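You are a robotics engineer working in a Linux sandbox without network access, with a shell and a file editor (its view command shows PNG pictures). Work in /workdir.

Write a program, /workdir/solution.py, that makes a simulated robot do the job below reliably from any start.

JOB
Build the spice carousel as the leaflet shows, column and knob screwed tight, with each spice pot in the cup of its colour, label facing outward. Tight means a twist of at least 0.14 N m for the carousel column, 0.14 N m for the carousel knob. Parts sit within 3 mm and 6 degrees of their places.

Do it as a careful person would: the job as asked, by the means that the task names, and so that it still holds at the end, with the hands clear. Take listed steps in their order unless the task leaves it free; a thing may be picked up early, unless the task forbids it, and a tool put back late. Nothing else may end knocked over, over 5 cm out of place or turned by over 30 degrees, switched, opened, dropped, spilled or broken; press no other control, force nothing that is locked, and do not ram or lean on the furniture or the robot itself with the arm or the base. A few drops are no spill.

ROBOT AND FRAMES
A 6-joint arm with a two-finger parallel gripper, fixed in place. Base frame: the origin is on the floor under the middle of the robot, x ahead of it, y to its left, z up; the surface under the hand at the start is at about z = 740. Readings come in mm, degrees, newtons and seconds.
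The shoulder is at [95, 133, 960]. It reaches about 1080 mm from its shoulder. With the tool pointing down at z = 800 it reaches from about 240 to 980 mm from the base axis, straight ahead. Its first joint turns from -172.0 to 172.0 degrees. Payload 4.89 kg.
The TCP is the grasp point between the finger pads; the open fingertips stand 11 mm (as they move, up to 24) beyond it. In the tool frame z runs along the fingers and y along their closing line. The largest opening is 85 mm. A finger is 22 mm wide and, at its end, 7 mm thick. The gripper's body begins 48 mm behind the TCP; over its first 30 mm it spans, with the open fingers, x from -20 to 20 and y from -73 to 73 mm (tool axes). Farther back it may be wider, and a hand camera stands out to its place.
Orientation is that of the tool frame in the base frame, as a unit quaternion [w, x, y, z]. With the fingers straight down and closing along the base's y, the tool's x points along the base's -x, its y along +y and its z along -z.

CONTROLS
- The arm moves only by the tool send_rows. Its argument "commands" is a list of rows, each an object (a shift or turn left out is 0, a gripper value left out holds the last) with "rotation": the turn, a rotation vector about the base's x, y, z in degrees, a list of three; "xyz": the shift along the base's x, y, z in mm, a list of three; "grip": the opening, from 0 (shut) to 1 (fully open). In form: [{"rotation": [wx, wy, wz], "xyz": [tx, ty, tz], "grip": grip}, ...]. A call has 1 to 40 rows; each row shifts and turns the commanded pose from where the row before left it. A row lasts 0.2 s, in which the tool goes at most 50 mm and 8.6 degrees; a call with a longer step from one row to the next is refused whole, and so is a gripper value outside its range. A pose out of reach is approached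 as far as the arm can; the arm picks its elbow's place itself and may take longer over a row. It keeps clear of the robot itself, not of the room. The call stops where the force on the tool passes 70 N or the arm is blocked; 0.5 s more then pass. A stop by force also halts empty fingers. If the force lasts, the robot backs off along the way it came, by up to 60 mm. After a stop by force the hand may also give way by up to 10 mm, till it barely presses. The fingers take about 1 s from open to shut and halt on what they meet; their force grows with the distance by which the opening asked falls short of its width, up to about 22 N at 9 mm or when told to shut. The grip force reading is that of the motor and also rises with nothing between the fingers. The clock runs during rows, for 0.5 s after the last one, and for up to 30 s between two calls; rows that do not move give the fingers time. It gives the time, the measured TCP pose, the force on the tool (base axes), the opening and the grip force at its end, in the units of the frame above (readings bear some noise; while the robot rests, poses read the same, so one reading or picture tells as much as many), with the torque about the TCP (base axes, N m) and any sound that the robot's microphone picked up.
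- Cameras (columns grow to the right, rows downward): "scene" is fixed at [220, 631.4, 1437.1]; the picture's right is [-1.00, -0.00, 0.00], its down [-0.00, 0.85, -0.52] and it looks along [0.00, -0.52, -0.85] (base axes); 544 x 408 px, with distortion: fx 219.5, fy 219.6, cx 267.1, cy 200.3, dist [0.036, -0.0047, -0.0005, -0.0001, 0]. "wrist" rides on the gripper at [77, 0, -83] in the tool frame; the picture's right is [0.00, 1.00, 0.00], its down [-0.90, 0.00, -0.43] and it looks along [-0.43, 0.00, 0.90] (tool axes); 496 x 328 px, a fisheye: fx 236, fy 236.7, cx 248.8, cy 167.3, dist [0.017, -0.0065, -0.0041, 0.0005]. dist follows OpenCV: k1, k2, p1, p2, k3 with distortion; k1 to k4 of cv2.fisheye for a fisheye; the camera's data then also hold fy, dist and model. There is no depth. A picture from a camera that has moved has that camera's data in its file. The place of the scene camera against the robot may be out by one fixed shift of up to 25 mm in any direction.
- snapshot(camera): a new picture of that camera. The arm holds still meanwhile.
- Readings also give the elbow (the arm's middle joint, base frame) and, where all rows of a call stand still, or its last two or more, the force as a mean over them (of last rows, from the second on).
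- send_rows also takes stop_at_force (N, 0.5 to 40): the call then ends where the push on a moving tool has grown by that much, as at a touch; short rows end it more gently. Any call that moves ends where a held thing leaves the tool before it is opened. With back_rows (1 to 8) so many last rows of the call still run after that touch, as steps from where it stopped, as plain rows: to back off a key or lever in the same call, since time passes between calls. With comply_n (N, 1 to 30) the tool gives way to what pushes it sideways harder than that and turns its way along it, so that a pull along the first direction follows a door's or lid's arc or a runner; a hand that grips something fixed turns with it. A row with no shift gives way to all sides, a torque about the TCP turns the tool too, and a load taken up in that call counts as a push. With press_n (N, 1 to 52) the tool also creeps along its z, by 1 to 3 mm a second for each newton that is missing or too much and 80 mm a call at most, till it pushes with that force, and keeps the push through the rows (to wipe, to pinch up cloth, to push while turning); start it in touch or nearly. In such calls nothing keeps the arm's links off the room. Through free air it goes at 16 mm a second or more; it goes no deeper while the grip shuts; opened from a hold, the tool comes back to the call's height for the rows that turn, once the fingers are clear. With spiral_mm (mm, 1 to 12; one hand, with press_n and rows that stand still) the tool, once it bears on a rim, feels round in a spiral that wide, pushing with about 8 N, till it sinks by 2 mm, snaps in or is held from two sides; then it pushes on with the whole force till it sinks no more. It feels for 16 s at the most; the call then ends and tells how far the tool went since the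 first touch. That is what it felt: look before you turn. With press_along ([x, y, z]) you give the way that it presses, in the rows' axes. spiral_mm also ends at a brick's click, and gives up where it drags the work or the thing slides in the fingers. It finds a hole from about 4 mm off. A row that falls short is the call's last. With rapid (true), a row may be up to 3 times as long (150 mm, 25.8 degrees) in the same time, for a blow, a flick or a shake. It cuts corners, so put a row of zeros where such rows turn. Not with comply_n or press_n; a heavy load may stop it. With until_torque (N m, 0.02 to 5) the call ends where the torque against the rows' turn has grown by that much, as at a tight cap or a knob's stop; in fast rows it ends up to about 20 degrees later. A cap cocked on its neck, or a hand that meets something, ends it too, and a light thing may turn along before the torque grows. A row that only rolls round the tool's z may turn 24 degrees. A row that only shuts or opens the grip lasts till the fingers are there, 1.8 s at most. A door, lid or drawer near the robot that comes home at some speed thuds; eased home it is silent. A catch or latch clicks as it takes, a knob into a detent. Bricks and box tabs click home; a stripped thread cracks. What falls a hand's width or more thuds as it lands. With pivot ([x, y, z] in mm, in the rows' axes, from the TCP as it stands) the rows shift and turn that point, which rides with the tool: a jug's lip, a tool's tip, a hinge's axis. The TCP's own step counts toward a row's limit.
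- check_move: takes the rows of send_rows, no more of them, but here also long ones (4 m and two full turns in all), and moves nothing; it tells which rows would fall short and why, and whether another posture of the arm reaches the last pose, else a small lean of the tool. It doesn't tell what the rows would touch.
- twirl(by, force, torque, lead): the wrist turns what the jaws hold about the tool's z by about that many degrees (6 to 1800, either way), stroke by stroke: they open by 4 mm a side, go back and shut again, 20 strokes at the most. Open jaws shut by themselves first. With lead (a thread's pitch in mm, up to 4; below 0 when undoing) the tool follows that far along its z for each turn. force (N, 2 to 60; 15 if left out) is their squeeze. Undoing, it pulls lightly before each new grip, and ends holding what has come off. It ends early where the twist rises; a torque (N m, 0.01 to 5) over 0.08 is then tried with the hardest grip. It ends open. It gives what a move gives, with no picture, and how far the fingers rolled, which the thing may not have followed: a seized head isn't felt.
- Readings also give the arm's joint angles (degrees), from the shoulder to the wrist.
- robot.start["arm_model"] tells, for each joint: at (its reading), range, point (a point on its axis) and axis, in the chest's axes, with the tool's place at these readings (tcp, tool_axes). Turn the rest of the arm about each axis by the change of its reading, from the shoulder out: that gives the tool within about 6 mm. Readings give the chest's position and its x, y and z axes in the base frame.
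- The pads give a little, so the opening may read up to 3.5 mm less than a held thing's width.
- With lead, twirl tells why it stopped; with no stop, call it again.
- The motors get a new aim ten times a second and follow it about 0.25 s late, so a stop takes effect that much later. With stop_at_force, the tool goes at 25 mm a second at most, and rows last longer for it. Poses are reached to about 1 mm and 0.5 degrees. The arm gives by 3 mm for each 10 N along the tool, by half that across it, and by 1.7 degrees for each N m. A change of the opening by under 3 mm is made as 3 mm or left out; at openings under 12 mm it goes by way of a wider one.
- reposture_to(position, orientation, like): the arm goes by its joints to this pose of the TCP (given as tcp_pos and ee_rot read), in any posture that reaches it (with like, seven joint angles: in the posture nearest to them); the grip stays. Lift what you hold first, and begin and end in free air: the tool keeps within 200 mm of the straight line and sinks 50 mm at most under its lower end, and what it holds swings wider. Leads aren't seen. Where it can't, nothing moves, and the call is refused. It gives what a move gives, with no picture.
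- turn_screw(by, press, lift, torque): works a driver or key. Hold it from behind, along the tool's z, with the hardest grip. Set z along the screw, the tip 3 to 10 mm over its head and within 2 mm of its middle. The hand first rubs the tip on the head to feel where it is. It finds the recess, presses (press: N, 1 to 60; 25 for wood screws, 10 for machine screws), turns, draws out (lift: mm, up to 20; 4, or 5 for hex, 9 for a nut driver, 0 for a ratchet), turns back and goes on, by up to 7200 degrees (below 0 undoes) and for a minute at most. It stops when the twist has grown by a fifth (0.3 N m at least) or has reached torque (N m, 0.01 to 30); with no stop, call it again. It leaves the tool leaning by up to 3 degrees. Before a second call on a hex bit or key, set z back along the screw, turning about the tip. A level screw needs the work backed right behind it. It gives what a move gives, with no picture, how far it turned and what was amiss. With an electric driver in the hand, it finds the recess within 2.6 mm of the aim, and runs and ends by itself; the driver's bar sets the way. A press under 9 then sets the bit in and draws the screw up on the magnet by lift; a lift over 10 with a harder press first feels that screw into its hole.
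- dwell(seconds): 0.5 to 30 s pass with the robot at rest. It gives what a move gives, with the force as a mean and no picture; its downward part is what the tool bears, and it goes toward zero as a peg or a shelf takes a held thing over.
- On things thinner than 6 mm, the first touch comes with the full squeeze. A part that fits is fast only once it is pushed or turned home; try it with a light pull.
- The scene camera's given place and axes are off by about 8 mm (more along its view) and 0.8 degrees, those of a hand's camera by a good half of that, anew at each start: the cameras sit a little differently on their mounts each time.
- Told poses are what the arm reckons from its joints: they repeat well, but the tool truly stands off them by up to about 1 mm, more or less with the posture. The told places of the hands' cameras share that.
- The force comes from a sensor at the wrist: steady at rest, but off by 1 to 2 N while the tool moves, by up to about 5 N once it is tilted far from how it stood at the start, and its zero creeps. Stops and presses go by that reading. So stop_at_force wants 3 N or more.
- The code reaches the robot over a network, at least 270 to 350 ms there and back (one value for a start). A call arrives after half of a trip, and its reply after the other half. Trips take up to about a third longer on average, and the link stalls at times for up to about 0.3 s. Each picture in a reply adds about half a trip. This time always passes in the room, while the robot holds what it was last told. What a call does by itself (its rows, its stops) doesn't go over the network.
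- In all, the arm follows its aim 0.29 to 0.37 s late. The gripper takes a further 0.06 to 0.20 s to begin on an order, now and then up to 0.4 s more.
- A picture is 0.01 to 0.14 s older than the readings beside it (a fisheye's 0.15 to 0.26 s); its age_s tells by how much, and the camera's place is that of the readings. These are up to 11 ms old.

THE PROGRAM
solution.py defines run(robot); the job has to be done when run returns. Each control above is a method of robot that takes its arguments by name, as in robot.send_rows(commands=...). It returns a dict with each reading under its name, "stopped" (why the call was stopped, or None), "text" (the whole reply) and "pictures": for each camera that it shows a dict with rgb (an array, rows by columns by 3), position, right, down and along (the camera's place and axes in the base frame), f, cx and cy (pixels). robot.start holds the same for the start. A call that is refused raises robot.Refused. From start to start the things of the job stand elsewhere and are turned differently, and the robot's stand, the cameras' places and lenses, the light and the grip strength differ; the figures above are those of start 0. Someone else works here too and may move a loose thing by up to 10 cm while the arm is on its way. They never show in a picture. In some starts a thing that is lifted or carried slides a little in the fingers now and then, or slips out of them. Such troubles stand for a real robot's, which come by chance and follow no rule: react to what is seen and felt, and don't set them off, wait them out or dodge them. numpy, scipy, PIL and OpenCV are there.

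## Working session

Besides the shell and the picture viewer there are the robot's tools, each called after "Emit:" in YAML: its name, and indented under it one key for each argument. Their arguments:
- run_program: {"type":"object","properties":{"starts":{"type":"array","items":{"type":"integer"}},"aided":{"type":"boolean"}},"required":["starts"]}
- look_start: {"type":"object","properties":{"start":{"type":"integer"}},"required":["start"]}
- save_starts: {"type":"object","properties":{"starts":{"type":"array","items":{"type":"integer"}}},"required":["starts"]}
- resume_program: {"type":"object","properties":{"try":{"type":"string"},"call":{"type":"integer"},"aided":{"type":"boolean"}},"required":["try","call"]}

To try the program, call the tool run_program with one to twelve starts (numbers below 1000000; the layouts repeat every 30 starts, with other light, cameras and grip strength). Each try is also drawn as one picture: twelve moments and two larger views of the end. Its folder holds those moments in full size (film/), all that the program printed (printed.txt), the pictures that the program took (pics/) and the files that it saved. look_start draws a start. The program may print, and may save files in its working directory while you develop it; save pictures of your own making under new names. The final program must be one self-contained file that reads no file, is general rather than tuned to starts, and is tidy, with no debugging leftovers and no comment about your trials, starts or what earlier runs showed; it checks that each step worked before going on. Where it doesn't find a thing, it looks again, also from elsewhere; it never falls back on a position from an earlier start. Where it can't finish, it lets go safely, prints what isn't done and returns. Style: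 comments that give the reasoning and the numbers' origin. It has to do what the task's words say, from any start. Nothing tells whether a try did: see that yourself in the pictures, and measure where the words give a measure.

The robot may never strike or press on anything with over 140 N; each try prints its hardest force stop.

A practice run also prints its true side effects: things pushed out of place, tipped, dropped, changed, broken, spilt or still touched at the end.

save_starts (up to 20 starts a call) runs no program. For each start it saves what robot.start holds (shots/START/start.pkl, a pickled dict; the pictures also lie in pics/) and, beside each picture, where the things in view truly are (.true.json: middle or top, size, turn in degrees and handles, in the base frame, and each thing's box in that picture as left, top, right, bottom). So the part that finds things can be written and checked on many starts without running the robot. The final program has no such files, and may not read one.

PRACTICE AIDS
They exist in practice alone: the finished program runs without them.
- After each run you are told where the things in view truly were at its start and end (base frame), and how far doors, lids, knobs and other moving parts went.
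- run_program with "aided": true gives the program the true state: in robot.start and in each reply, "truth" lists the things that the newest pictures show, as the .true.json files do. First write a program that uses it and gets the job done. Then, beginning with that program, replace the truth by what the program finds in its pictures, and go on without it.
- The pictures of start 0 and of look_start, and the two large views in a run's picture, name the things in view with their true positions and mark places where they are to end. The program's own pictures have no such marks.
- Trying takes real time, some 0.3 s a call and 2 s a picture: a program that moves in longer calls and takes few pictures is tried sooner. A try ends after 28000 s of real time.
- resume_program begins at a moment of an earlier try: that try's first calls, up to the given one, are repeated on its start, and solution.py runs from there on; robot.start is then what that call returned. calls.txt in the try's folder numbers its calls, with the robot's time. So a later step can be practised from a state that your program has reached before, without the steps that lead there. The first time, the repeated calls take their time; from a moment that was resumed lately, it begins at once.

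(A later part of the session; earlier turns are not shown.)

Emit:
run_program:
  starts: [40,41,42,43,44,45,46,47,48,49,50,51]
  aided: true

```text
start 40: the program ran to its end; ended at 487 s after 160 calls; force stops 0; side effects: none; picture: runs/016_start40/film.png
truly, at the start (base frame, mm): carousel base middle [416.0, 476.0, 773.0], turned -45.0 degrees; thrust bearing middle [273.0, 634.0, 744.0], turned 102.0 degrees; black carousel wheel middle [148.0, 514.0, 755.0], turned -61.0 degrees; chilli pot middle [171.0, 762.0, 777.0], turned 106.0 degrees; curry pot middle [676.0, 299.0, 777.0], turned -38.0 degrees; pepper pot middle [-34.0, 647.0, 777.0], turned 6.0 degrees; salt pot middle [808.0, 226.0, 777.0], turned 161.0 degrees; thrust bearing middle [651.0, 380.0, 744.0], turned 134.0 degrees; white carousel wheel middle [460.0, 228.0, 755.0], turned -28.0 degrees; five spice pot middle [550.0, 87.0, 777.0], turned 146.0 degrees; garlic pot middle [48.0, 772.0, 777.0], turned 67.0 degrees; cumin pot middle [90.0, 690.0, 777.0], turned -43.0 degrees; ginger pot middle [714.0, 90.0, 777.0], turned -133.0 degrees; carousel column middle [586.0, 421.0, 801.0], turned -47.0 degrees; carousel knob middle [315.0, 748.0, 758.0], turned -36.0 degrees
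truly, at the end (base frame, mm): black carousel wheel middle [416.0, 476.0, 778.0], turned -85.0 degrees; chilli pot middle [171.0, 762.0, 777.0], turned 106.0 degrees; curry pot middle [676.0, 299.0, 777.0], turned -38.0 degrees; pepper pot middle [-34.0, 647.0, 777.0], turned 6.0 degrees; salt pot middle [808.0, 226.0, 777.0], turned 161.0 degrees; thrust bearing middle [651.0, 380.0, 744.0], turned 134.0 degrees; white carousel wheel middle [460.0, 228.0, 755.0], turned -28.0 degrees; five spice pot middle [550.0, 87.0, 777.0], turned 146.0 degrees; garlic pot middle [48.0, 772.0, 777.0], turned 67.0 degrees; cumin pot middle [90.0, 690.0, 777.0], turned -43.0 degrees; ginger pot middle [714.0, 90.0, 777.0], turned -133.0 degrees; carousel column middle [416.0, 476.0, 856.0], turned -42.0 degrees; carousel knob middle [315.0, 748.0, 758.0], turned -36.0 degrees; leaflet middle [621.0, 626.0, 873.0], turned -40.0 degrees
eel r251.9 z23; red e584.1 label-169 z0 tilt0; yellow e250.8 label-43 z0 tilt0; green e695.8 label-89 z0 tilt0; blue e360.2 label-24 z0 tilt0; thrust bearing r244.1 z0; white carousel wheel r0.0 z0; orange e146.6 label174 z0 tilt0; purple e742.8 label5 z0 tilt0; teal e569.0 label165 z0 tilt0; pink e355.1 label-15 z0 tilt0; carousel column r251.9 z54; carousel knob r539.8 z0 seen 13 worst label 174

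start 41: the program ran to its end; ended at 489 s after 159 calls; force stops 0; side effects: none; picture: runs/016_start41/film.png
truly, at the start (base frame, mm): carousel base middle [385.0, 336.0, 773.0], turned -45.0 degrees; thrust bearing middle [317.0, 484.0, 744.0], turned 41.0 degrees; black carousel wheel middle [175.0, 373.0, 755.0], turned -65.0 degrees; chilli pot middle [309.0, 707.0, 777.0], turned -164.0 degrees; curry pot middle [615.0, 32.0, 777.0], turned 59.0 degrees; pepper pot middle [262.0, 631.0, 777.0], turned 15.0 degrees; salt pot middle [498.0, -39.0, 777.0], turned -108.0 degrees; thrust bearing middle [645.0, 98.0, 744.0], turned 22.0 degrees; white carousel wheel middle [423.0, 126.0, 755.0], turned -25.0 degrees; five spice pot middle [659.0, -71.0, 777.0], turned 135.0 degrees; garlic pot middle [-42.0, 490.0, 777.0], turned 129.0 degrees; cumin pot middle [93.0, 650.0, 777.0], turned 90.0 degrees; ginger pot middle [687.0, 281.0, 777.0], turned -92.0 degrees; carousel column middle [548.0, 325.0, 801.0], turned -66.0 degrees; carousel knob middle [307.0, 237.0, 758.0], turned -52.0 degrees; leaflet middle [583.0, 549.0, 873.0], turned -43.0 degrees
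truly, at the end (base frame, mm): black carousel wheel middle [386.0, 336.0, 778.0], turned -89.0 degrees; chilli pot middle [309.0, 707.0, 777.0], turned -164.0 degrees; curry pot middle [615.0, 32.0, 777.0], turned 59.0 degrees; pepper pot middle [262.0, 631.0, 777.0], turned 15.0 degrees; salt pot middle [498.0, -39.0, 777.0], turned -108.0 degrees; thrust bearing middle [645.0, 98.0, 744.0], turned 22.0 degrees; white carousel wheel middle [423.0, 126.0, 755.0], turned -25.0 degrees; five spice pot middle [659.0, -71.0, 777.0], turned 135.0 degrees; garlic pot middle [-42.0, 490.0, 777.0], turned 129.0 degrees; cumin pot middle [93.0, 650.0, 777.0], turned 90.0 degrees; ginger pot middle [687.0, 281.0, 777.0], turned -92.0 degrees; carousel column middle [385.0, 336.0, 856.0], turned -64.0 degrees; carousel knob middle [307.0, 237.0, 758.0], turned -52.0 degrees
 wheel r213.2 z23; red e584.1 label-75 z0 tilt0; yellow e192.9 label58 z0 tilt0; green e552.6 label-76 z0 tilt0; blue e243.2 label71 z0 tilt0; thrust bearing r223.8 z0; white carousel wheel r0.0 z0; orange e297.4 label160 z0 tilt0; purple e655.0 label64 z0 tilt0; teal e586.1 label-65 z0 tilt0; pink e347.9 label23 z0 tilt0; carousel column r213.4 z54; carousel knob r160.6 z0 seen 13 worst label 160

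start 42: the program ran to its end; ended at 490 s after 158 calls; force stops 0; side effects: none; picture: runs/016_start42/film.png
truly, at the start (base frame, mm): carousel base middle [491.0, 301.0, 773.0], turned -45.0 degrees; thrust bearing middle [554.0, 422.0, 744.0], turned -132.0 degrees; black carousel wheel middle [259.0, 363.0, 755.0], turned -59.0 degrees; chilli pot middle [465.0, 554.0, 777.0], turned -161.0 degrees; curry pot middle [594.0, -85.0, 777.0], turned -154.0 degrees; pepper pot middle [89.0, 414.0, 777.0], turned 131.0 degrees; salt pot middle [665.0, -48.0, 777.0], turned -107.0 degrees; thrust bearing middle [722.0, 215.0, 744.0], turned -74.0 degrees; white carousel wheel middle [529.0, 91.0, 755.0], turned -25.0 degrees; five spice pot middle [796.0, -65.0, 777.0], turned -11.0 degrees; garlic pot middle [140.0, 655.0, 777.0], turned 121.0 degrees; cumin pot middle [97.0, 502.0, 777.0], turned -41.0 degrees; ginger pot middle [770.0, 123.0, 777.0], turned 137.0 degrees; carousel column middle [661.0, 326.0, 801.0], turned -48.0 degrees; carousel knob middle [404.0, 489.0, 758.0], turned -23.0 degrees
truly, at the end (base frame, mm): black carousel wheel middle [492.0, 301.0, 778.0], turned -93.0 degrees; chilli pot middle [465.0, 554.0, 777.0], turned -161.0 degrees; curry pot middle [594.0, -85.0, 777.0], turned -154.0 degrees; pepper pot middle [89.0, 414.0, 777.0], turned 131.0 degrees; salt pot middle [665.0, -48.0, 777.0], turned -107.0 degrees; thrust bearing middle [722.0, 215.0, 744.0], turned -74.0 degrees; white carousel wheel middle [529.0, 91.0, 755.0], turned -25.0 degrees; five spice pot middle [796.0, -65.0, 777.0], turned -11.0 degrees; garlic pot middle [140.0, 655.0, 777.0], turned 121.0 degrees; cumin pot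 middle [97.0, 502.0, 777.0], turned -41.0 degrees; ginger pot middle [770.0, 123.0, 777.0], turned 137.0 degrees; carousel column middle [491.0, 301.0, 856.0], turned -51.0 degrees; carousel knob middle [404.0, 489.0, 758.0], turned -23.0 degrees; leaflet middle [761.0, 420.0, 873.0], turned -48.0 degrees
heel r213.2 z23; red e459.5 label-68 z0 tilt0; yellow e129.6 label-151 z0 tilt0; green e602.1 label44 z0 tilt0; blue e244.0 label76 z0 tilt0; thrust bearing r229.4 z0; white carousel wheel r0.0 z0; orange e310.2 label14 z0 tilt0; purple e742.8 label56 z0 tilt0; teal e578.6 label164 z0 tilt0; pink e300.8 label-108 z0 tilt0; carousel column r213.4 z54; carousel knob r417.2 z0 seen 13 worst label 164

start 43: the program ran to its end; ended at 498 s after 162 calls; force stops 0; side effects: none; picture: runs/016_start43/film.png
truly, at the start (base frame, mm): carousel base middle [491.0, 442.0, 773.0], turned -45.0 degrees; thrust bearing middle [284.0, 774.0, 744.0], turned -40.0 degrees; black carousel wheel middle [276.0, 474.0, 755.0], turned -63.0 degrees; chilli pot middle [206.0, 797.0, 777.0], turned 41.0 degrees; curry pot middle [741.0, 43.0, 777.0], turned 56.0 degrees; pepper pot middle [89.0, 715.0, 777.0], turned -139.0 degrees; salt pot middle [860.0, 92.0, 777.0], turned 47.0 degrees; thrust bearing middle [716.0, 369.0, 744.0], turned 6.0 degrees; white carousel wheel middle [529.0, 232.0, 755.0], turned -25.0 degrees; five spice pot middle [680.0, 120.0, 777.0], turned 23.0 degrees; garlic pot middle [375.0, 740.0, 777.0], turned 31.0 degrees; cumin pot middle [352.0, 636.0, 777.0], turned -39.0 degrees; ginger pot middle [608.0, 62.0, 777.0], turned -142.0 degrees; carousel column middle [646.0, 398.0, 801.0], turned -52.0 degrees; carousel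 knob middle [203.0, 660.0, 758.0], turned -141.0 degrees
truly, at the end (base frame, mm): carousel base middle [491.0, 442.0, 773.0], turned -45.0 degrees; black carousel wheel middle [492.0, 442.0, 778.0], turned -96.0 degrees; chilli pot middle [206.0, 797.0, 777.0], turned 41.0 degrees; curry pot middle [741.0, 43.0, 777.0], turned 56.0 degrees; pepper pot middle [89.0, 715.0, 777.0], turned -139.0 degrees; salt pot middle [860.0, 92.0, 777.0], turned 47.0 degrees; thrust bearing middle [716.0, 369.0, 744.0], turned 6.0 degrees; white carousel wheel middle [529.0, 232.0, 755.0], turned -25.0 degrees; five spice pot middle [680.0, 120.0, 777.0], turned 23.0 degrees; garlic pot middle [375.0, 740.0, 777.0], turned 31.0 degrees; cumin pot middle [352.0, 636.0, 777.0], turned -39.0 degrees; ginger pot middle [608.0, 62.0, 777.0], turned -142.0 degrees; carousel column middle [491.0, 442.0, 856.0], turned -58.0 degrees
 not to be found. [160]Not done: the column is not to be found BAD red e411.5 label137 z0 tilt0; yellow e420.9 label62 z0 tilt0; green e545.0 label137 z0 tilt0; blue e551.2 label-127 z0 tilt0; thrust bearing r236.5 z0; white carousel wheel r213.4 z0; orange e340.3 label48 z0 tilt0; purple e370.3 label-34 z0 tilt0; teal e214.1 label166 z0 tilt0; pink e444.6 label-27 z0 tilt0 seen 12 worst label 166

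start 44: the program ran to its end; ended at 1004 s after 286 calls; force stops 0; side effects: spice orange is still touched; picture: runs/016_start44/film.png
truly, at the start (base frame, mm): carousel base middle [527.0, 336.0, 773.0], turned -45.0 degrees; thrust bearing middle [255.0, 586.0, 744.0], turned 37.0 degrees; black carousel wheel middle [315.0, 391.0, 755.0], turned -60.0 degrees; chilli pot middle [448.0, 518.0, 777.0], turned -5.0 degrees; curry pot middle [865.0, 212.0, 777.0], turned 176.0 degrees; pepper pot middle [193.0, 541.0, 777.0], turned 96.0 degrees; salt pot middle [826.0, 14.0, 777.0], turned 154.0 degrees; thrust bearing middle [789.0, 240.0, 744.0], turned -160.0 degrees; white carousel wheel middle [564.0, 126.0, 755.0], turned -25.0 degrees; five spice pot middle [633.0, -65.0, 777.0], turned -146.0 degrees; garlic pot middle [138.0, 449.0, 777.0], turned 46.0 degrees; cumin pot middle [218.0, 660.0, 777.0], turned -69.0 degrees; ginger pot middle [681.0, -9.0, 777.0], turned -18.0 degrees; carousel column middle [706.0, 262.0, 801.0], turned -55.0 degrees; carousel knob middle [356.0, 606.0, 758.0], turned -147.0 degrees
truly, at the end (base frame, mm): black carousel wheel middle [526.0, 336.0, 778.0], turned -83.0 degrees; chilli pot middle [461.0, 329.0, 804.0], turned -84.0 degrees; salt pot middle [518.0, 402.0, 804.0], turned -172.0 degrees; white carousel wheel middle [526.0, 336.0, 889.0], turned -83.0 degrees; five spice pot middle [846.0, 157.0, 867.0], turned -139.0 degrees; garlic pot middle [138.0, 449.0, 777.0], turned 46.0 degrees; cumin pot middle [218.0, 660.0, 777.0], turned -69.0 degrees; ginger pot middle [681.0, -9.0, 777.0], turned -18.0 degrees; carousel knob middle [527.0, 336.0, 923.0], turned 175.0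 degrees; leaflet middle [705.0, 575.0, 873.0], turned -39.0 degrees
[123]yellow pot: the jaws read 0 mm, which is not the yellow pot. [223]orange pot: no clear route. [243]orange pot: no clear route. [263]orange pot: no clear route. [284]orange pot: no clear route. [284]Not done: no clear route BAD orange e421.7 label-56 z90 tilt0; purple e434.4 label39 z0 tilt0; teal e489.2 label-166 z0 tilt0; pink e441.7 label155 z0 tilt0 seen 9 worst label 166

start 45: the program ran to its end; ended at 514 s after 173 calls; force stops 0; side effects: none; picture: runs/016_start45/film.png
truly, at the start (base frame, mm): carousel base middle [385.0, 477.0, 773.0], turned -45.0 degrees; thrust bearing middle [341.0, 669.0, 744.0], turned 16.0 degrees; black carousel wheel middle [156.0, 544.0, 755.0], turned -60.0 degrees; chilli pot middle [-6.0, 682.0, 777.0], turned 76.0 degrees; curry pot middle [629.0, 114.0, 777.0], turned 137.0 degrees; pepper pot middle [79.0, 752.0, 777.0], turned 36.0 degrees; salt pot middle [720.0, 140.0, 777.0], turned 36.0 degrees; thrust bearing middle [676.0, 202.0, 744.0], turned -85.0 degrees; white carousel wheel middle [431.0, 258.0, 755.0], turned -32.0 degrees; five spice pot middle [556.0, 75.0, 777.0], turned -44.0 degrees; garlic pot middle [266.0, 699.0, 777.0], turned -171.0 degrees; cumin pot middle [261.0, 858.0, 777.0], turned -93.0 degrees; ginger pot middle [654.0, 289.0, 777.0], turned -89.0 degrees; carousel column middle [563.0, 420.0, 801.0], turned -66.0 degrees; carousel knob middle [194.0, 751.0, 758.0], turned -100.0 degrees; leaflet middle [556.0, 708.0, 873.0], turned -51.0 degrees
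truly, at the end (base frame, mm): black carousel wheel middle [386.0, 477.0, 778.0], turned -96.0 degrees; chilli pot middle [-6.0, 682.0, 777.0], turned 76.0 degrees; curry pot middle [629.0, 114.0, 777.0], turned 137.0 degrees; pepper pot middle [79.0, 752.0, 777.0], turned 36.0 degrees; salt pot middle [720.0, 140.0, 777.0], turned 36.0 degrees; thrust bearing middle [676.0, 202.0, 744.0], turned -85.0 degrees; white carousel wheel middle [431.0, 258.0, 755.0], turned -32.0 degrees; five spice pot middle [556.0, 75.0, 777.0], turned -44.0 degrees; garlic pot middle [266.0, 699.0, 777.0], turned -171.0 degrees; cumin pot middle [261.0, 858.0, 777.0], turned -93.0 degrees; ginger pot middle [654.0, 289.0, 777.0], turned -89.0 degrees; carousel column middle [385.0, 477.0, 856.0], turned -27.0 degrees; carousel knob middle [194.0, 751.0, 758.0], turned -100.0 degrees; leaflet middle [556.0, 708.0, 873.0], turned -51.0 degrees
el r223.6 z23; red e558.5 label172 z0 tilt0; yellow e219.4 label143 z0 tilt0; green e652.2 label-48 z0 tilt0; blue e336.6 label-138 z0 tilt0; thrust bearing r251.3 z0; white carousel wheel r0.0 z0; orange e204.3 label-12 z0 tilt0; purple e524.8 label131 z0 tilt0; teal e581.4 label119 z0 tilt0; pink e279.0 label33 z0 tilt0; carousel column r223.8 z54; carousel knob r547.0 z0 seen 13 worst label 172

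start 46: the program ran to its end; ended at 474 s after 159 calls; force stops 0; side effects: none; picture: runs/016_start46/film.png
truly, at the start (base frame, mm): carousel base middle [456.0, 336.0, 773.0], turned -45.0 degrees; thrust bearing middle [311.0, 559.0, 744.0], turned -61.0 degrees; black carousel wheel middle [248.0, 383.0, 755.0], turned -60.0 degrees; chilli pot middle [76.0, 491.0, 777.0], turned 130.0 degrees; curry pot middle [668.0, 11.0, 777.0], turned 74.0 degrees; pepper pot middle [422.0, 524.0, 777.0], turned -178.0 degrees; salt pot middle [785.0, -46.0, 777.0], turned 8.0 degrees; thrust bearing middle [584.0, 273.0, 744.0], turned -46.0 degrees; white carousel wheel middle [498.0, 112.0, 755.0], turned -24.0 degrees; five spice pot middle [604.0, -108.0, 777.0], turned -112.0 degrees; garlic pot middle [182.0, 576.0, 777.0], turned 35.0 degrees; cumin pot middle [231.0, 677.0, 777.0], turned -136.0 degrees; ginger pot middle [774.0, 116.0, 777.0], turned -70.0 degrees; carousel column middle [642.0, 237.0, 801.0], turned -19.0 degrees; carousel knob middle [403.0, 612.0, 758.0], turned -100.0 degrees; leaflet middle [700.0, 423.0, 873.0], turned -49.0 degrees
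truly, at the end (base frame, mm): black carousel wheel middle [456.0, 336.0, 778.0], turned -93.0 degrees; chilli pot middle [76.0, 491.0, 777.0], turned 130.0 degrees; curry pot middle [668.0, 11.0, 777.0], turned 74.0 degrees; pepper pot middle [422.0, 524.0, 777.0], turned -178.0 degrees; salt pot middle [785.0, -46.0, 777.0], turned 8.0 degrees; thrust bearing middle [584.0, 273.0, 744.0], turned -46.0 degrees; white carousel wheel middle [498.0, 112.0, 755.0], turned -24.0 degrees; five spice pot middle [604.0, -108.0, 777.0], turned -112.0 degrees; garlic pot middle [182.0, 576.0, 777.0], turned 35.0 degrees; cumin pot middle [231.0, 677.0, 777.0], turned -136.0 degrees; ginger pot middle [774.0, 116.0, 777.0], turned -70.0 degrees; carousel column middle [456.0, 336.0, 856.0], turned 23.0 degrees; carousel knob middle [403.0, 612.0, 758.0], turned -100.0 degrees; leaflet middle [700.0, 423.0, 873.0], turned -49.0 degrees
heel r227.9 z23; red e517.5 label-137 z0 tilt0; yellow e177.0 label77 z0 tilt0; green e439.0 label95 z0 tilt0; blue e361.3 label-169 z0 tilt0; thrust bearing r182.5 z0; white carousel wheel r0.0 z0; orange e207.7 label-88 z0 tilt0; purple e618.5 label-31 z0 tilt0; teal e584.0 label68 z0 tilt0; pink e337.1 label44 z0 tilt0; carousel column r227.9 z54; carousel knob r508.9 z0 seen 13 worst label 169

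start 47: the program ran to its end; ended at 662 s after 234 calls; force stops 0; side effects: spinner white is still touched; picture: runs/016_start47/film.png
truly, at the start (base frame, mm): carousel base middle [562.0, 442.0, 773.0], turned -45.0 degrees; thrust bearing middle [217.0, 773.0, 744.0], turned 21.0 degrees; black carousel wheel middle [352.0, 479.0, 755.0], turned -65.0 degrees; chilli pot middle [193.0, 624.0, 777.0], turned -153.0 degrees; curry pot middle [869.0, 62.0, 777.0], turned -52.0 degrees; pepper pot middle [422.0, 684.0, 777.0], turned 119.0 degrees; salt pot middle [763.0, 137.0, 777.0], turned 52.0 degrees; thrust bearing middle [907.0, 228.0, 744.0], turned -100.0 degrees; white carousel wheel middle [607.0, 219.0, 755.0], turned -27.0 degrees; five spice pot middle [825.0, -30.0, 777.0], turned -177.0 degrees; garlic pot middle [495.0, 730.0, 777.0], turned 160.0 degrees; cumin pot middle [322.0, 748.0, 777.0], turned -126.0 degrees; ginger pot middle [742.0, 329.0, 777.0], turned 69.0 degrees; carousel column middle [721.0, 447.0, 801.0], turned -55.0 degrees; carousel knob middle [454.0, 285.0, 758.0], turned 130.0 degrees
truly, at the end (base frame, mm): carousel base middle [562.0, 442.0, 773.0], turned -45.0 degrees; black carousel wheel middle [562.0, 442.0, 778.0], turned -83.0 degrees; chilli pot middle [497.0, 435.0, 804.0], turned -83.0 degrees; curry pot middle [569.0, 376.0, 804.0], turned 8.0 degrees; salt pot middle [553.0, 508.0, 804.0], turned -174.0 degrees; white carousel wheel middle [562.0, 443.0, 889.0], turned -81.0 degrees; five spice pot middle [825.0, -30.0, 777.0], turned -177.0 degrees; garlic pot middle [495.0, 730.0, 777.0], turned 160.0 degrees; cumin pot middle [322.0, 748.0, 777.0], turned -126.0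 degrees; ginger pot middle [742.0, 329.0, 777.0], turned 69.0 degrees; carousel column middle [562.0, 442.0, 856.0], turned -45.0 degrees; carousel knob middle [509.0, 327.0, 758.0], turned 130.0 degrees; leaflet middle [792.0, 623.0, 873.0], turned -35.0 degrees
8]knob: the fingers met something on their way to the knob. [232]knob: the fingers met something on their way to the knob. [232]Not done: the fingers met something on their way to the knob BAD green e1.2 label126 z27 tilt0; orange e566.4 label-96 z0 tilt0; purple e361.6 label151 z0 tilt0; teal e424.9 label135 z0 tilt0; pink e260.7 label-120 z0 tilt0; carousel knob r126.6 z0 seen 12 worst label 151

start 48: the program ran to its end; ended at 1128 s after 355 calls; force stops 0; side effects: spice orange is still touched; picture: runs/016_start48/film.png
truly, at the start (base frame, mm): carousel base middle [456.0, 477.0, 773.0], turned -45.0 degrees; thrust bearing middle [113.0, 866.0, 744.0], turned 78.0 degrees; black carousel wheel middle [208.0, 544.0, 755.0], turned -143.0 degrees; chilli pot middle [404.0, 611.0, 777.0], turned 40.0 degrees; curry pot middle [623.0, 38.0, 777.0], turned -51.0 degrees; pepper pot middle [367.0, 715.0, 777.0], turned 45.0 degrees; salt pot middle [806.0, 328.0, 777.0], turned -137.0 degrees; thrust bearing middle [724.0, 347.0, 744.0], turned 155.0 degrees; white carousel wheel middle [509.0, 248.0, 755.0], turned -24.0 degrees; five spice pot middle [693.0, 81.0, 777.0], turned 146.0 degrees; garlic pot middle [104.0, 670.0, 777.0], turned -117.0 degrees; cumin pot middle [236.0, 830.0, 777.0], turned 24.0 degrees; ginger pot middle [645.0, 399.0, 777.0], turned 53.0 degrees; carousel column middle [621.0, 462.0, 801.0], turned -32.0 degrees; carousel knob middle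 [157.0, 744.0, 758.0], turned 52.0 degrees
truly, at the end (base frame, mm): carousel base middle [456.0, 477.0, 773.0], turned -45.0 degrees; black carousel wheel middle [456.0, 477.0, 778.0], turned 163.0 degrees; curry pot middle [392.0, 497.0, 804.0], turned -107.0 degrees; pepper pot middle [436.0, 413.0, 804.0], turned -18.0 degrees; salt pot middle [518.0, 458.0, 804.0], turned 73.0 degrees; white carousel wheel middle [456.0, 477.0, 889.0], turned 161.0 degrees; five spice pot middle [616.0, 58.0, 867.0], turned 151.0 degrees; garlic pot middle [104.0, 670.0, 777.0], turned -117.0 degrees; ginger pot middle [645.0, 399.0, 777.0], turned 53.0 degrees; carousel knob middle [456.0, 477.0, 923.0], turned 38.0 degrees
held thing left the tool; the commanded pose is now the measured one). [208]blue pot: the blue pot does not go home. [287]orange pot: no clear route. [308]orange pot: no clear route. [331]orange pot: no clear route. [353]orange pot: no clear route. [353]Not done: no clear route BAD orange e500.9 label-10 z89 tilt0; purple e336.6 label-8 z0 tilt0; pink e138.6 label-18 z0 tilt0 seen 9 worst label 18

start 49: the program ran to its end; ended at 986 s after 286 calls; force stops 0; side effects: none; picture: runs/016_start49/film.png
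truly, at the start (base frame, mm): carousel base middle [491.0, 371.0, 773.0], turned -45.0 degrees; thrust bearing middle [485.0, 562.0, 744.0], turned 111.0 degrees; black carousel wheel middle [281.0, 409.0, 755.0], turned -65.0 degrees; chilli pot middle [373.0, 571.0, 777.0], turned 59.0 degrees; curry pot middle [879.0, 54.0, 777.0], turned -161.0 degrees; pepper pot middle [229.0, 596.0, 777.0], turned 39.0 degrees; salt pot middle [631.0, 306.0, 777.0], turned -111.0 degrees; thrust bearing middle [749.0, 219.0, 744.0], turned -159.0 degrees; white carousel wheel middle [529.0, 161.0, 755.0], turned -25.0 degrees; five spice pot middle [810.0, 146.0, 777.0], turned 179.0 degrees; garlic pot middle [149.0, 516.0, 777.0], turned -68.0 degrees; cumin pot middle [116.0, 688.0, 777.0], turned 85.0 degrees; ginger pot middle [607.0, 1.0, 777.0], turned 40.0 degrees; carousel column middle [637.0, 386.0, 801.0], turned -46.0 degrees; carousel knob middle [453.0, 505.0, 758.0], turned 6.0 degrees
truly, at the end (base frame, mm): black carousel wheel middle [490.0, 371.0, 778.0], turned -89.0 degrees; chilli pot middle [424.0, 369.0, 804.0], turned -89.0 degrees; curry pot middle [491.0, 304.0, 804.0], turned -1.0 degrees; pepper pot middle [556.0, 372.0, 804.0], turned 90.0 degrees; salt pot middle [488.0, 437.0, 804.0], turned -176.0 degrees; white carousel wheel middle [490.0, 370.0, 889.0], turned -89.0 degrees; five spice pot middle [810.0, 146.0, 777.0], turned 179.0 degrees; garlic pot middle [149.0, 516.0, 777.0], turned -68.0 degrees; cumin pot middle [116.0, 688.0, 777.0], turned 85.0 degrees; ginger pot middle [607.0, 1.0, 777.0], turned 40.0 degrees; carousel column middle [490.0, 371.0, 856.0], turned -46.0 degrees; carousel knob middle [490.0, 371.0, 923.0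], turned 49.0 degrees; leaflet middle [730.0, 515.0, 873.0], turned -46.0 degrees
[199]knob: the knob does not go home. [240]knob: the knob does not come tight. [262]knob: the knob is not to be found. [284]knob: the knob is not to be found. [284]Not done: the knob is not to be found BAD orange e445.7 label-92 z0 tilt0; purple e402.5 label-69 z0 tilt0; teal e542.2 label-6 z0 tilt0; pink e450.8 label-141 z0 tilt0 seen 12 worst label 141

start 50: the program ran to its end; ended at 669 s after 220 calls; force stops 0; side effects: spice yellow is still touched; picture: runs/016_start50/film.png
truly, at the start (base frame, mm): carousel base middle [562.0, 442.0, 773.0], turned -45.0 degrees; thrust bearing middle [334.0, 764.0, 744.0], turned 153.0 degrees; black carousel wheel middle [352.0, 479.0, 755.0], turned -65.0 degrees; chilli pot middle [94.0, 725.0, 777.0], turned 66.0 degrees; curry pot middle [878.0, 67.0, 777.0], turned 85.0 degrees; pepper pot middle [183.0, 560.0, 777.0], turned 139.0 degrees; salt pot middle [939.0, 309.0, 777.0], turned 76.0 degrees; thrust bearing middle [778.0, 413.0, 744.0], turned -55.0 degrees; white carousel wheel middle [600.0, 226.0, 755.0], turned -25.0 degrees; five spice pot middle [818.0, 336.0, 777.0], turned 62.0 degrees; garlic pot middle [197.0, 672.0, 777.0], turned 123.0 degrees; cumin pot middle [386.0, 845.0, 777.0], turned 24.0 degrees; ginger pot middle [756.0, 89.0, 777.0], turned 177.0 degrees; carousel column middle [712.0, 489.0, 801.0], turned -28.0 degrees; carousel knob middle [472.0, 622.0, 758.0], turned 84.0 degrees
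truly, at the end (base frame, mm): carousel base middle [562.0, 442.0, 773.0], turned -45.0 degrees; black carousel wheel middle [562.0, 442.0, 778.0], turned -85.0 degrees; chilli pot middle [496.0, 435.0, 804.0], turned -87.0 degrees; curry pot middle [569.0, 377.0, 834.0], turned 2.0 degrees; pepper pot middle [627.0, 448.0, 804.0], turned 96.0 degrees; salt pot middle [939.0, 309.0, 777.0], turned 76.0 degrees; thrust bearing middle [778.0, 413.0, 744.0], turned -55.0 degrees; white carousel wheel middle [600.0, 226.0, 755.0], turned -25.0 degrees; five spice pot middle [818.0, 336.0, 777.0], turned 62.0 degrees; garlic pot middle [197.0, 672.0, 777.0], turned 123.0 degrees; cumin pot middle [386.0, 845.0, 777.0], turned 24.0 degrees; ginger pot middle [756.0, 89.0, 777.0], turned 177.0 degrees; carousel column middle [562.0, 442.0, 856.0], turned -23.0 degrees; carousel knob middle [472.0, 622.0, 758.0], turned 84.0 degrees; leaflet middle [825.0, 583.0, 873.0], turned -40.0 degrees
pot: the yellow pot does not go home. [218]yellow pot: no clear route. [218]Not done: no clear route BAD yellow e1.5 label-3 z57 tilt0; blue e431.3 label-109 z0 tilt0; thrust bearing r217.9 z0; white carousel wheel r219.3 z0; orange e287.6 label87 z0 tilt0; purple e497.0 label58 z0 tilt0; teal e399.2 label-131 z0 tilt0; pink e457.7 label-68 z0 tilt0; carousel knob r201.2 z0 seen 13 worst label 131

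start 51: the program ran to its end; ended at 1106 s after 322 calls; force stops 0; side effects: spice orange is still touched; picture: runs/016_start51/film.png
truly, at the start (base frame, mm): carousel base middle [456.0, 477.0, 773.0], turned -45.0 degrees; thrust bearing middle [439.0, 672.0, 744.0], turned 115.0 degrees; black carousel wheel middle [215.0, 548.0, 755.0], turned 124.0 degrees; chilli pot middle [116.0, 680.0, 777.0], turned 22.0 degrees; curry pot middle [682.0, -24.0, 777.0], turned 82.0 degrees; pepper pot middle [283.0, 744.0, 777.0], turned 50.0 degrees; salt pot middle [753.0, 76.0, 777.0], turned 142.0 degrees; thrust bearing middle [743.0, 217.0, 744.0], turned -117.0 degrees; white carousel wheel middle [543.0, 184.0, 755.0], turned 24.0 degrees; five spice pot middle [688.0, 319.0, 777.0], turned -34.0 degrees; garlic pot middle [182.0, 748.0, 777.0], turned -113.0 degrees; cumin pot middle [243.0, 878.0, 777.0], turned 62.0 degrees; ginger pot middle [655.0, 408.0, 777.0], turned -74.0 degrees; carousel column middle [601.0, 525.0, 801.0], turned -41.0 degrees; carousel knob middle [576.0, 388.0, 758.0], turned -101.0 degrees
truly, at the end (base frame, mm): black carousel wheel middle [456.0, 478.0, 778.0], turned 87.0 degrees; curry pot middle [460.0, 543.0, 804.0], turned 178.0 degrees; pepper pot middle [389.0, 481.0, 804.0], turned -87.0 degrees; white carousel wheel middle [456.0, 478.0, 889.0], turned 87.0 degrees; five spice pot middle [696.0, 0.0, 867.0], turned 100.0 degrees; garlic pot middle [182.0, 748.0, 777.0], turned -113.0 degrees; cumin pot middle [243.0, 878.0, 777.0], turned 62.0 degrees; ginger pot middle [655.0, 408.0, 777.0], turned -74.0 degrees; carousel knob middle [456.0, 477.0, 923.0], turned 165.0 degrees
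ear route. [167]blue pot: the blue pot does not go home. [255]orange pot: no clear route. [277]orange pot: no clear route. [298]orange pot: no clear route. [320]orange pot: no clear route. [320]Not done: no clear route BAD green e1.2 label6 z27 tilt0; orange e505.5 label13 z90 tilt0; purple e344.4 label70 z0 tilt0; teal e422.9 label155 z0 tilt0; pink e202.5 label-71 z0 tilt0 seen 9 worst label 155
```

```bash
cd /workdir; for s in 40 41 42 43 44 45 46 47 48 49 50 51; do echo "== $s"; grep -E "PRINT|MOVED|SLIP|Trace|Error" runs/016_start$s/log.txt | cut -c1-150 | grep -v "first bearing: 0\|black wheel: 0"; done
```

```text
== 40
[90 360] PRINT column: the column does not come tight.
[112 397] PRINT column: the column is not to be found.
[134 438] PRINT column: the column is not to be found.
[158 482] PRINT column: the column is not to be found.
[158 482] PRINT Not done: the column is not to be found
== 41
[91 365] PRINT column: the column does not come tight.
[113 402] PRINT column: the column is not to be found.
[135 443] PRINT column: the column is not to be found.
[157 485] PRINT column: the column is not to be found.
[157 485] PRINT Not done: the column is not to be found
== 42
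[90 363] PRINT column: the column does not come tight.
[112 400] PRINT column: the column is not to be found.
[134 442] PRINT column: the column is not to be found.
[156 485] PRINT column: the column is not to be found.
[156 485] PRINT Not done: the column is not to be found
== 43
[92 369] PRINT column: the column does not come tight.
[115 408] PRINT column: the column is not to be found.
[138 452] PRINT column: the column is not to be found.
[160 493] PRINT column: the column is not to be found.
[160 493] PRINT Not done: the column is not to be found
== 44
[89 355] PRINT column: 0.5 mm from its place, tight at 0.16 N m
[103 388] PRINT red pot: 0.5 mm from its place, label -2.0 degrees
[116 424] PRINT green pot: 1.5 mm from its place, label -1.8 degrees
[120 438] MOVED curry pot [865.0, 212.0, 777.0] 176.0 -> [942.0, 185.0, 777.0] 177.0 tilt 0
[123 446] PRINT yellow pot: the jaws read 0 mm, which is not the yellow pot.
[155 519] PRINT yellow pot: 0.3 mm from its place, label -2.7 degrees
[170 560] PRINT blue pot: 0.1 mm from its place, label +1.3 degrees
[183 594] PRINT second bearing: 1.0 mm from its place
[197 628] PRINT white wheel: 2.0 mm from its place
[217 857] PRINT knob: 0.8 mm from its place, tight at 0.20 N m
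[223 872] PRINT orange pot: no clear route.
[243 917] PRINT orange pot: no clear route.
[263 960] PRINT orange pot: no clear route.
[284 1002] PRINT orange pot: no clear route.
[284 1002] PRINT Not done: no clear route
== 45
[91 370] PRINT column: the column does not come tight.
[117 413] PRINT column: the column cannot be reached.
[143 461] PRINT column: the column cannot be reached.
[171 511] PRINT column: the column cannot be reached.
[171 511] PRINT Not done: the column cannot be reached
== 46
[91 350] PRINT column: the column does not come tight.
[113 387] PRINT column: the column is not to be found.
[135 428] PRINT column: the column is not to be found.
[157 469] PRINT column: the column is not to be found.
[157 469] PRINT Not done: the column is not to be found
== 47
[87 328] PRINT column: 0.4 mm from its place, tight at 0.18 N m
[100 356] PRINT red pot: 0.6 mm from its place, label +1.7 degrees
[115 397] MOVED chilli pot [496.0, 430.0, 802.0] -78.0 -> [498.0, 428.0, 807.0] -76.0 tilt 2
[116 414] MOVED chilli pot [498.0, 428.0, 807.0] -76.0 -> [498.0, 433.0, 807.0] -82.0 tilt 2
[120 420] PRINT green pot: 1.3 mm from its place, label +129.2 degrees
[134 452] PRINT yellow pot: 0.3 mm from its place, label +1.3 degrees
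[148 492] PRINT blue pot: 0.2 mm from its place, label +0.3 degrees
[148 492] PRINT second bearing: no clear route.
[172 545] PRINT second bearing: 1.5 mm from its place
[185 577] PRINT white wheel: 1.5 mm from its place
[188 584] MOVED carousel knob [454.0, 285.0, 758.0] 130.0 -> [509.0, 327.0, 758.0] 130.0 tilt 0
[190 589] PRINT knob: the jaws read 0 mm, which is not the knob.
[204 614] PRINT knob: the fingers met something on their way to the knob.
[218 637] PRINT knob: the fingers met something on their way to the knob.
[232 661] PRINT knob: the fingers met something on their way to the knob.
[232 661] PRINT Not done: the fingers met something on their way to the knob
== 48
[95 357] PRINT column: 0.3 mm from its place, tight at 0.17 N m
[109 392] PRINT red pot: 1.7 mm from its place, label +2.3 degrees
[132 452] PRINT green pot: the green pot does not go home.
[160 503] PRINT green pot: 1.4 mm from its place, label -0.3 degrees
[166 517] SLIP yellow pot true [623.0, 39.0, 777.0] yaw -51.0 tilt 0 | est-true [-0.5, -0.5, -0.9] dyaw -0.6 tilt 0.0
[166 517] PRINT yellow pot: the arm stopped on its way (stopped in row 5: the held thing left the tool; the commanded pose is now the measured one).
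[189 565] PRINT yellow pot: 0.1 mm from its place, label +1.5 degrees
[205 637] MOVED curry pot [393.0, 494.0, 807.0] -104.0 -> [392.0, 498.0, 804.0] -107.0 tilt 0
[205 637] MOVED pepper pot [441.0, 412.0, 804.0] -16.0 -> [436.0, 414.0, 804.0] -19.0 tilt 0
[208 640] PRINT blue pot: the blue pot does not go home.
[235 705] PRINT blue pot: 1.1 mm from its place, label +0.6 degrees
[248 737] PRINT second bearing: 1.2 mm from its place
[262 776] PRINT white wheel: 1.4 mm from its place
[281 973] PRINT knob: 1.0 mm from its place, tight at 0.22 N m
[287 988] PRINT orange pot: no clear route.
[308 1033] PRINT orange pot: no clear route.
[331 1081] PRINT orange pot: no clear route.
[353 1126] PRINT orange pot: no clear route.
[353 1126] PRINT Not done: no clear route
== 49
[89 345] PRINT column: 0.4 mm from its place, tight at 0.27 N m
[101 385] MOVED chilli pot [421.0, 371.0, 804.0] -90.0 -> [426.0, 371.0, 804.0] -90.0 tilt 0
[103 387] PRINT red pot: 0.6 mm from its place, label -0.8 degrees
[116 420] PRINT green pot: 1.6 mm from its place, label -2.3 degrees
[133 463] PRINT yellow pot: 0.2 mm from its place, label -2.1 degrees
[146 494] PRINT blue pot: 0.4 mm from its place, label +2.6 degrees
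[159 527] PRINT second bearing: 0.7 mm from its place
[172 560] PRINT white wheel: 1.7 mm from its place
[199 637] PRINT knob: the knob does not go home.
[240 907] PRINT knob: the knob does not come tight.
[262 943] PRINT knob: the knob is not to be found.
[284 983] PRINT knob: the knob is not to be found.
[284 983] PRINT Not done: the knob is not to be found
== 50
[45 112] PRINT first bearing: the jaws read 0 mm, which is not the first bearing.
[98 343] PRINT column: 0.7 mm from its place, tight at 0.21 N m
[112 378] PRINT red pot: 0.8 mm from its place, label -2.6 degrees
[125 431] MOVED chilli pot [495.0, 437.0, 804.0] -88.0 -> [497.0, 435.0, 807.0] -87.0 tilt 2
[129 437] PRINT green pot: 0.5 mm from its place, label +5.4 degrees
[141 469] PRINT yellow pot: the yellow pot does not go home.
[164 528] PRINT yellow pot: no clear route.
[192 602] PRINT yellow pot: the yellow pot does not go home.
[218 666] PRINT yellow pot: no clear route.
[218 666] PRINT Not done: no clear route
== 51
[84 310] PRINT column: 0.3 mm from its place, tight at 0.17 N m
[97 342] PRINT red pot: 0.8 mm from its place, label -1.8 degrees
[110 372] PRINT green pot: 0.5 mm from its place, label +5.4 degrees
[116 389] PRINT yellow pot: no clear route.
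[148 487] PRINT yellow pot: 0.4 mm from its place, label -0.4 degrees
[162 542] MOVED curry pot [462.0, 543.0, 804.0] 176.0 -> [459.0, 542.0, 807.0] 179.0 tilt 2
[162 542] MOVED pepper pot [390.0, 482.0, 804.0] -89.0 -> [390.0, 478.0, 805.0] -86.0 tilt 2
[167 564] PRINT blue pot: the blue pot does not go home.
[195 623] PRINT blue pot: 0.4 mm from its place, label +2.8 degrees
[209 657] PRINT second bearing: 1.1 mm from its place
[222 689] PRINT white wheel: 1.8 mm from its place
[249 938] PRINT knob: 0.8 mm from its place, tight at 0.25 N m
[255 953] PRINT orange pot: no clear route.
[261 971] MOVED five spice pot [692.0, -1.0, 780.0] 104.0 -> [698.0, -1.0, 777.0] 104.0 tilt 0
[277 1009] PRINT orange pot: no clear route.
[298 1055] PRINT orange pot: no clear route.
[320 1104] PRINT orange pot: no clear route.
[320 1104] PRINT Not done: no clear route
```

```bash
cd /workdir; grep -hE "twirl|until_torque" runs/016_start{40,41,49}/log.txt | sed -e "s/{'by.*25} //; s/the commanded pose.*//; s/'mean force[^]]*\]', //; s/the twist at the wrist rose to the torque asked for/TQ/" | cut -c1-190
```

```text
[76 248]    twirl 0 [416.4, 476.3, 877.9] F [0.2, 0.6, -0.3] Tz 0.0 w 38.6  ['fingers rolled: 1060.0', 'strokes: 7']
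[77 304]    twirl 0 [416.3, 476.5, 877.1] F [0.7, 0.3, -0.6] Tz 0.02 w 38.6 TQ ['fingers rolled: 382.0', 'strokes: 6']
[79 307]    send_rows 15 {'until_torque': 0.28} [416.4, 476.5, 877.2] F [0.6, 0.9, -0.4] Tz -0.04 w 25.7 stopped in row 4: the torque grew by the amount asked; 
[80 320]    twirl 0 [416.2, 476.4, 877.3] F [0.1, 1.0, -0.4] Tz 0.01 w 38.6 TQ ['fingers rolled: 0.0', 'strokes: 2']
[82 324]    send_rows 15 {'until_torque': 0.28} [416.2, 476.4, 877.3] F [0.8, 1.2, -0.5] Tz -0.02 w 26.1 stopped in row 4: the torque grew by the amount asked; 
[83 336]    twirl 0 [415.9, 476.3, 877.4] F [0.2, 0.8, -0.7] Tz 0.01 w 38.6 TQ ['fingers rolled: 0.0', 'strokes: 2']
[85 340]    send_rows 15 {'until_torque': 0.28} [415.9, 476.3, 877.4] F [0.4, 0.5, -0.6] Tz -0.01 w 26.1 stopped in row 3: the torque grew by the amount asked; 
[86 352]    twirl 0 [415.9, 476.4, 877.5] F [0.1, 0.8, -0.6] Tz 0.01 w 38.6 TQ ['fingers rolled: 0.0', 'strokes: 2']
[88 356]    send_rows 15 {'until_torque': 0.28} [415.8, 476.4, 877.5] F [0.4, 0.7, -0.1] Tz -0.07 w 25.7 stopped in row 4: the torque grew by the amount asked; 
[77 251]    twirl 0 [385.3, 336.1, 877.5] F [-0.4, -0.3, 0.3] Tz 0.0 w 38.9  ['fingers rolled: 1060.0', 'strokes: 7']
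[78 306]    twirl 0 [385.2, 336.3, 877.0] F [-0.1, -0.1, 0.1] Tz -0.01 w 38.9 TQ ['fingers rolled: 380.0', 'strokes: 6']
[80 310]    send_rows 15 {'until_torque': 0.28} [385.1, 336.3, 877.0] F [-0.2, -0.1, 0.3] Tz -0.05 w 25.9 stopped in row 4: the torque grew by the amount asked; 
[81 323]    twirl 0 [385.0, 336.2, 877.1] F [-0.1, 0.1, 0.2] Tz -0.01 w 38.9 TQ ['fingers rolled: 0.0', 'strokes: 2']
[83 327]    send_rows 15 {'until_torque': 0.28} [384.9, 336.1, 877.2] F [-0.2, -0.1, 0.1] Tz -0.11 w 25.9 stopped in row 4: the torque grew by the amount asked; 
[84 340]    twirl 0 [384.8, 336.2, 877.2] F [-0.5, -0.3, -0.3] Tz -0.01 w 38.9 TQ ['fingers rolled: 0.0', 'strokes: 2']
[86 344]    send_rows 15 {'until_torque': 0.28} [384.9, 336.2, 877.3] F [-0.4, 0.2, 0.0] Tz -0.08 w 25.6 stopped in row 3: the torque grew by the amount asked; 
[87 356]    twirl 0 [384.7, 336.1, 877.3] F [-0.2, -0.1, 0.0] Tz -0.01 w 38.9 TQ ['fingers rolled: 0.0', 'strokes: 2']
[89 361]    send_rows 15 {'until_torque': 0.28} [384.8, 336.1, 877.4] F [-0.1, -0.1, 0.1] Tz 0.01 w 25.9 stopped in row 4: the torque grew by the amount asked; 
[77 249]    twirl 0 [491.8, 371.4, 878.9] F [0.0, -0.4, -1.2] Tz 0.01 w 38.8  ['fingers rolled: 1060.0', 'strokes: 7']
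[78 304]    twirl 0 [491.4, 371.0, 877.5] F [0.0, 0.2, -1.0] Tz 0.01 w 38.8 TQ ['fingers rolled: 382.0', 'strokes: 6']
[80 308]    send_rows 15 {'until_torque': 0.28} [491.4, 371.0, 877.6] F [0.6, 0.0, -0.9] Tz 0.05 w 25.7 stopped in row 4: the torque grew by the amount asked; 
[81 321]    twirl 0 [491.3, 370.9, 877.6] F [0.0, 0.2, -1.1] Tz 0.01 w 38.8 TQ ['fingers rolled: 0.0', 'strokes: 2']
[83 325]    send_rows 15 {'until_torque': 0.28} [491.4, 370.9, 877.6] F [0.4, 0.6, -0.9] Tz 0.0 w 26.0 stopped in row 3: the torque grew by the amount asked; 
[84 338]    twirl 0 [491.2, 370.9, 877.6] F [0.0, -0.1, -0.9] Tz 0.01 w 38.8 TQ ['fingers rolled: 0.0', 'strokes: 2']
[86 341]    send_rows 15 {'until_torque': 0.28} [491.3, 370.9, 877.7] F [0.0, 0.1, -1.2] Tz -0.24 w 25.7 stopped in row 4: the torque grew by the amount asked; 
[228 765]    twirl 0 [488.3, 369.0, 939.9] F [-0.3, 0.6, -1.5] Tz -0.03 w 43.1  ['fingers rolled: 1070.0', 'strokes: 7']
[229 830]    twirl 0 [488.6, 369.9, 937.0] F [-0.4, -0.2, -1.3] Tz -0.02 w 44.3  ['fingers rolled: 900.0', 'strokes: 6']
[230 866]    twirl 0 [488.1, 369.7, 936.8] F [-0.2, -0.1, -1.0] Tz -0.02 w 43.7 TQ ['fingers rolled: 181.0', 'strokes: 4']
[232 870]    send_rows 15 {'until_torque': 0.28} [488.2, 369.7, 936.9] F [0.0, -0.2, -1.0] Tz -0.01 w 29.4 stopped in row 3: the torque grew by the amount asked; 
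[233 882]    twirl 0 [488.2, 369.7, 937.2] F [0.0, -0.3, -1.0] Tz -0.02 w 45.0 TQ ['fingers rolled: 1.0', 'strokes: 2']
[235 886]    send_rows 15 {'until_torque': 0.28} [488.2, 369.8, 937.2] F [-0.2, -0.1, -1.2] Tz -0.03 w 30.1 stopped in row 3: the torque grew by the amount asked; 
[236 899]    twirl 0 [488.2, 369.7, 937.4] F [-0.2, 0.0, -1.2] Tz -0.02 w 44.3 TQ ['fingers rolled: 1.0', 'strokes: 2']
[238 903]    send_rows 15 {'until_torque': 0.28} [488.1, 369.8, 937.5] F [-0.2, -0.3, -1.2] Tz -0.02 w 29.4 stopped in row 4: the torque grew by the amount asked; 
```

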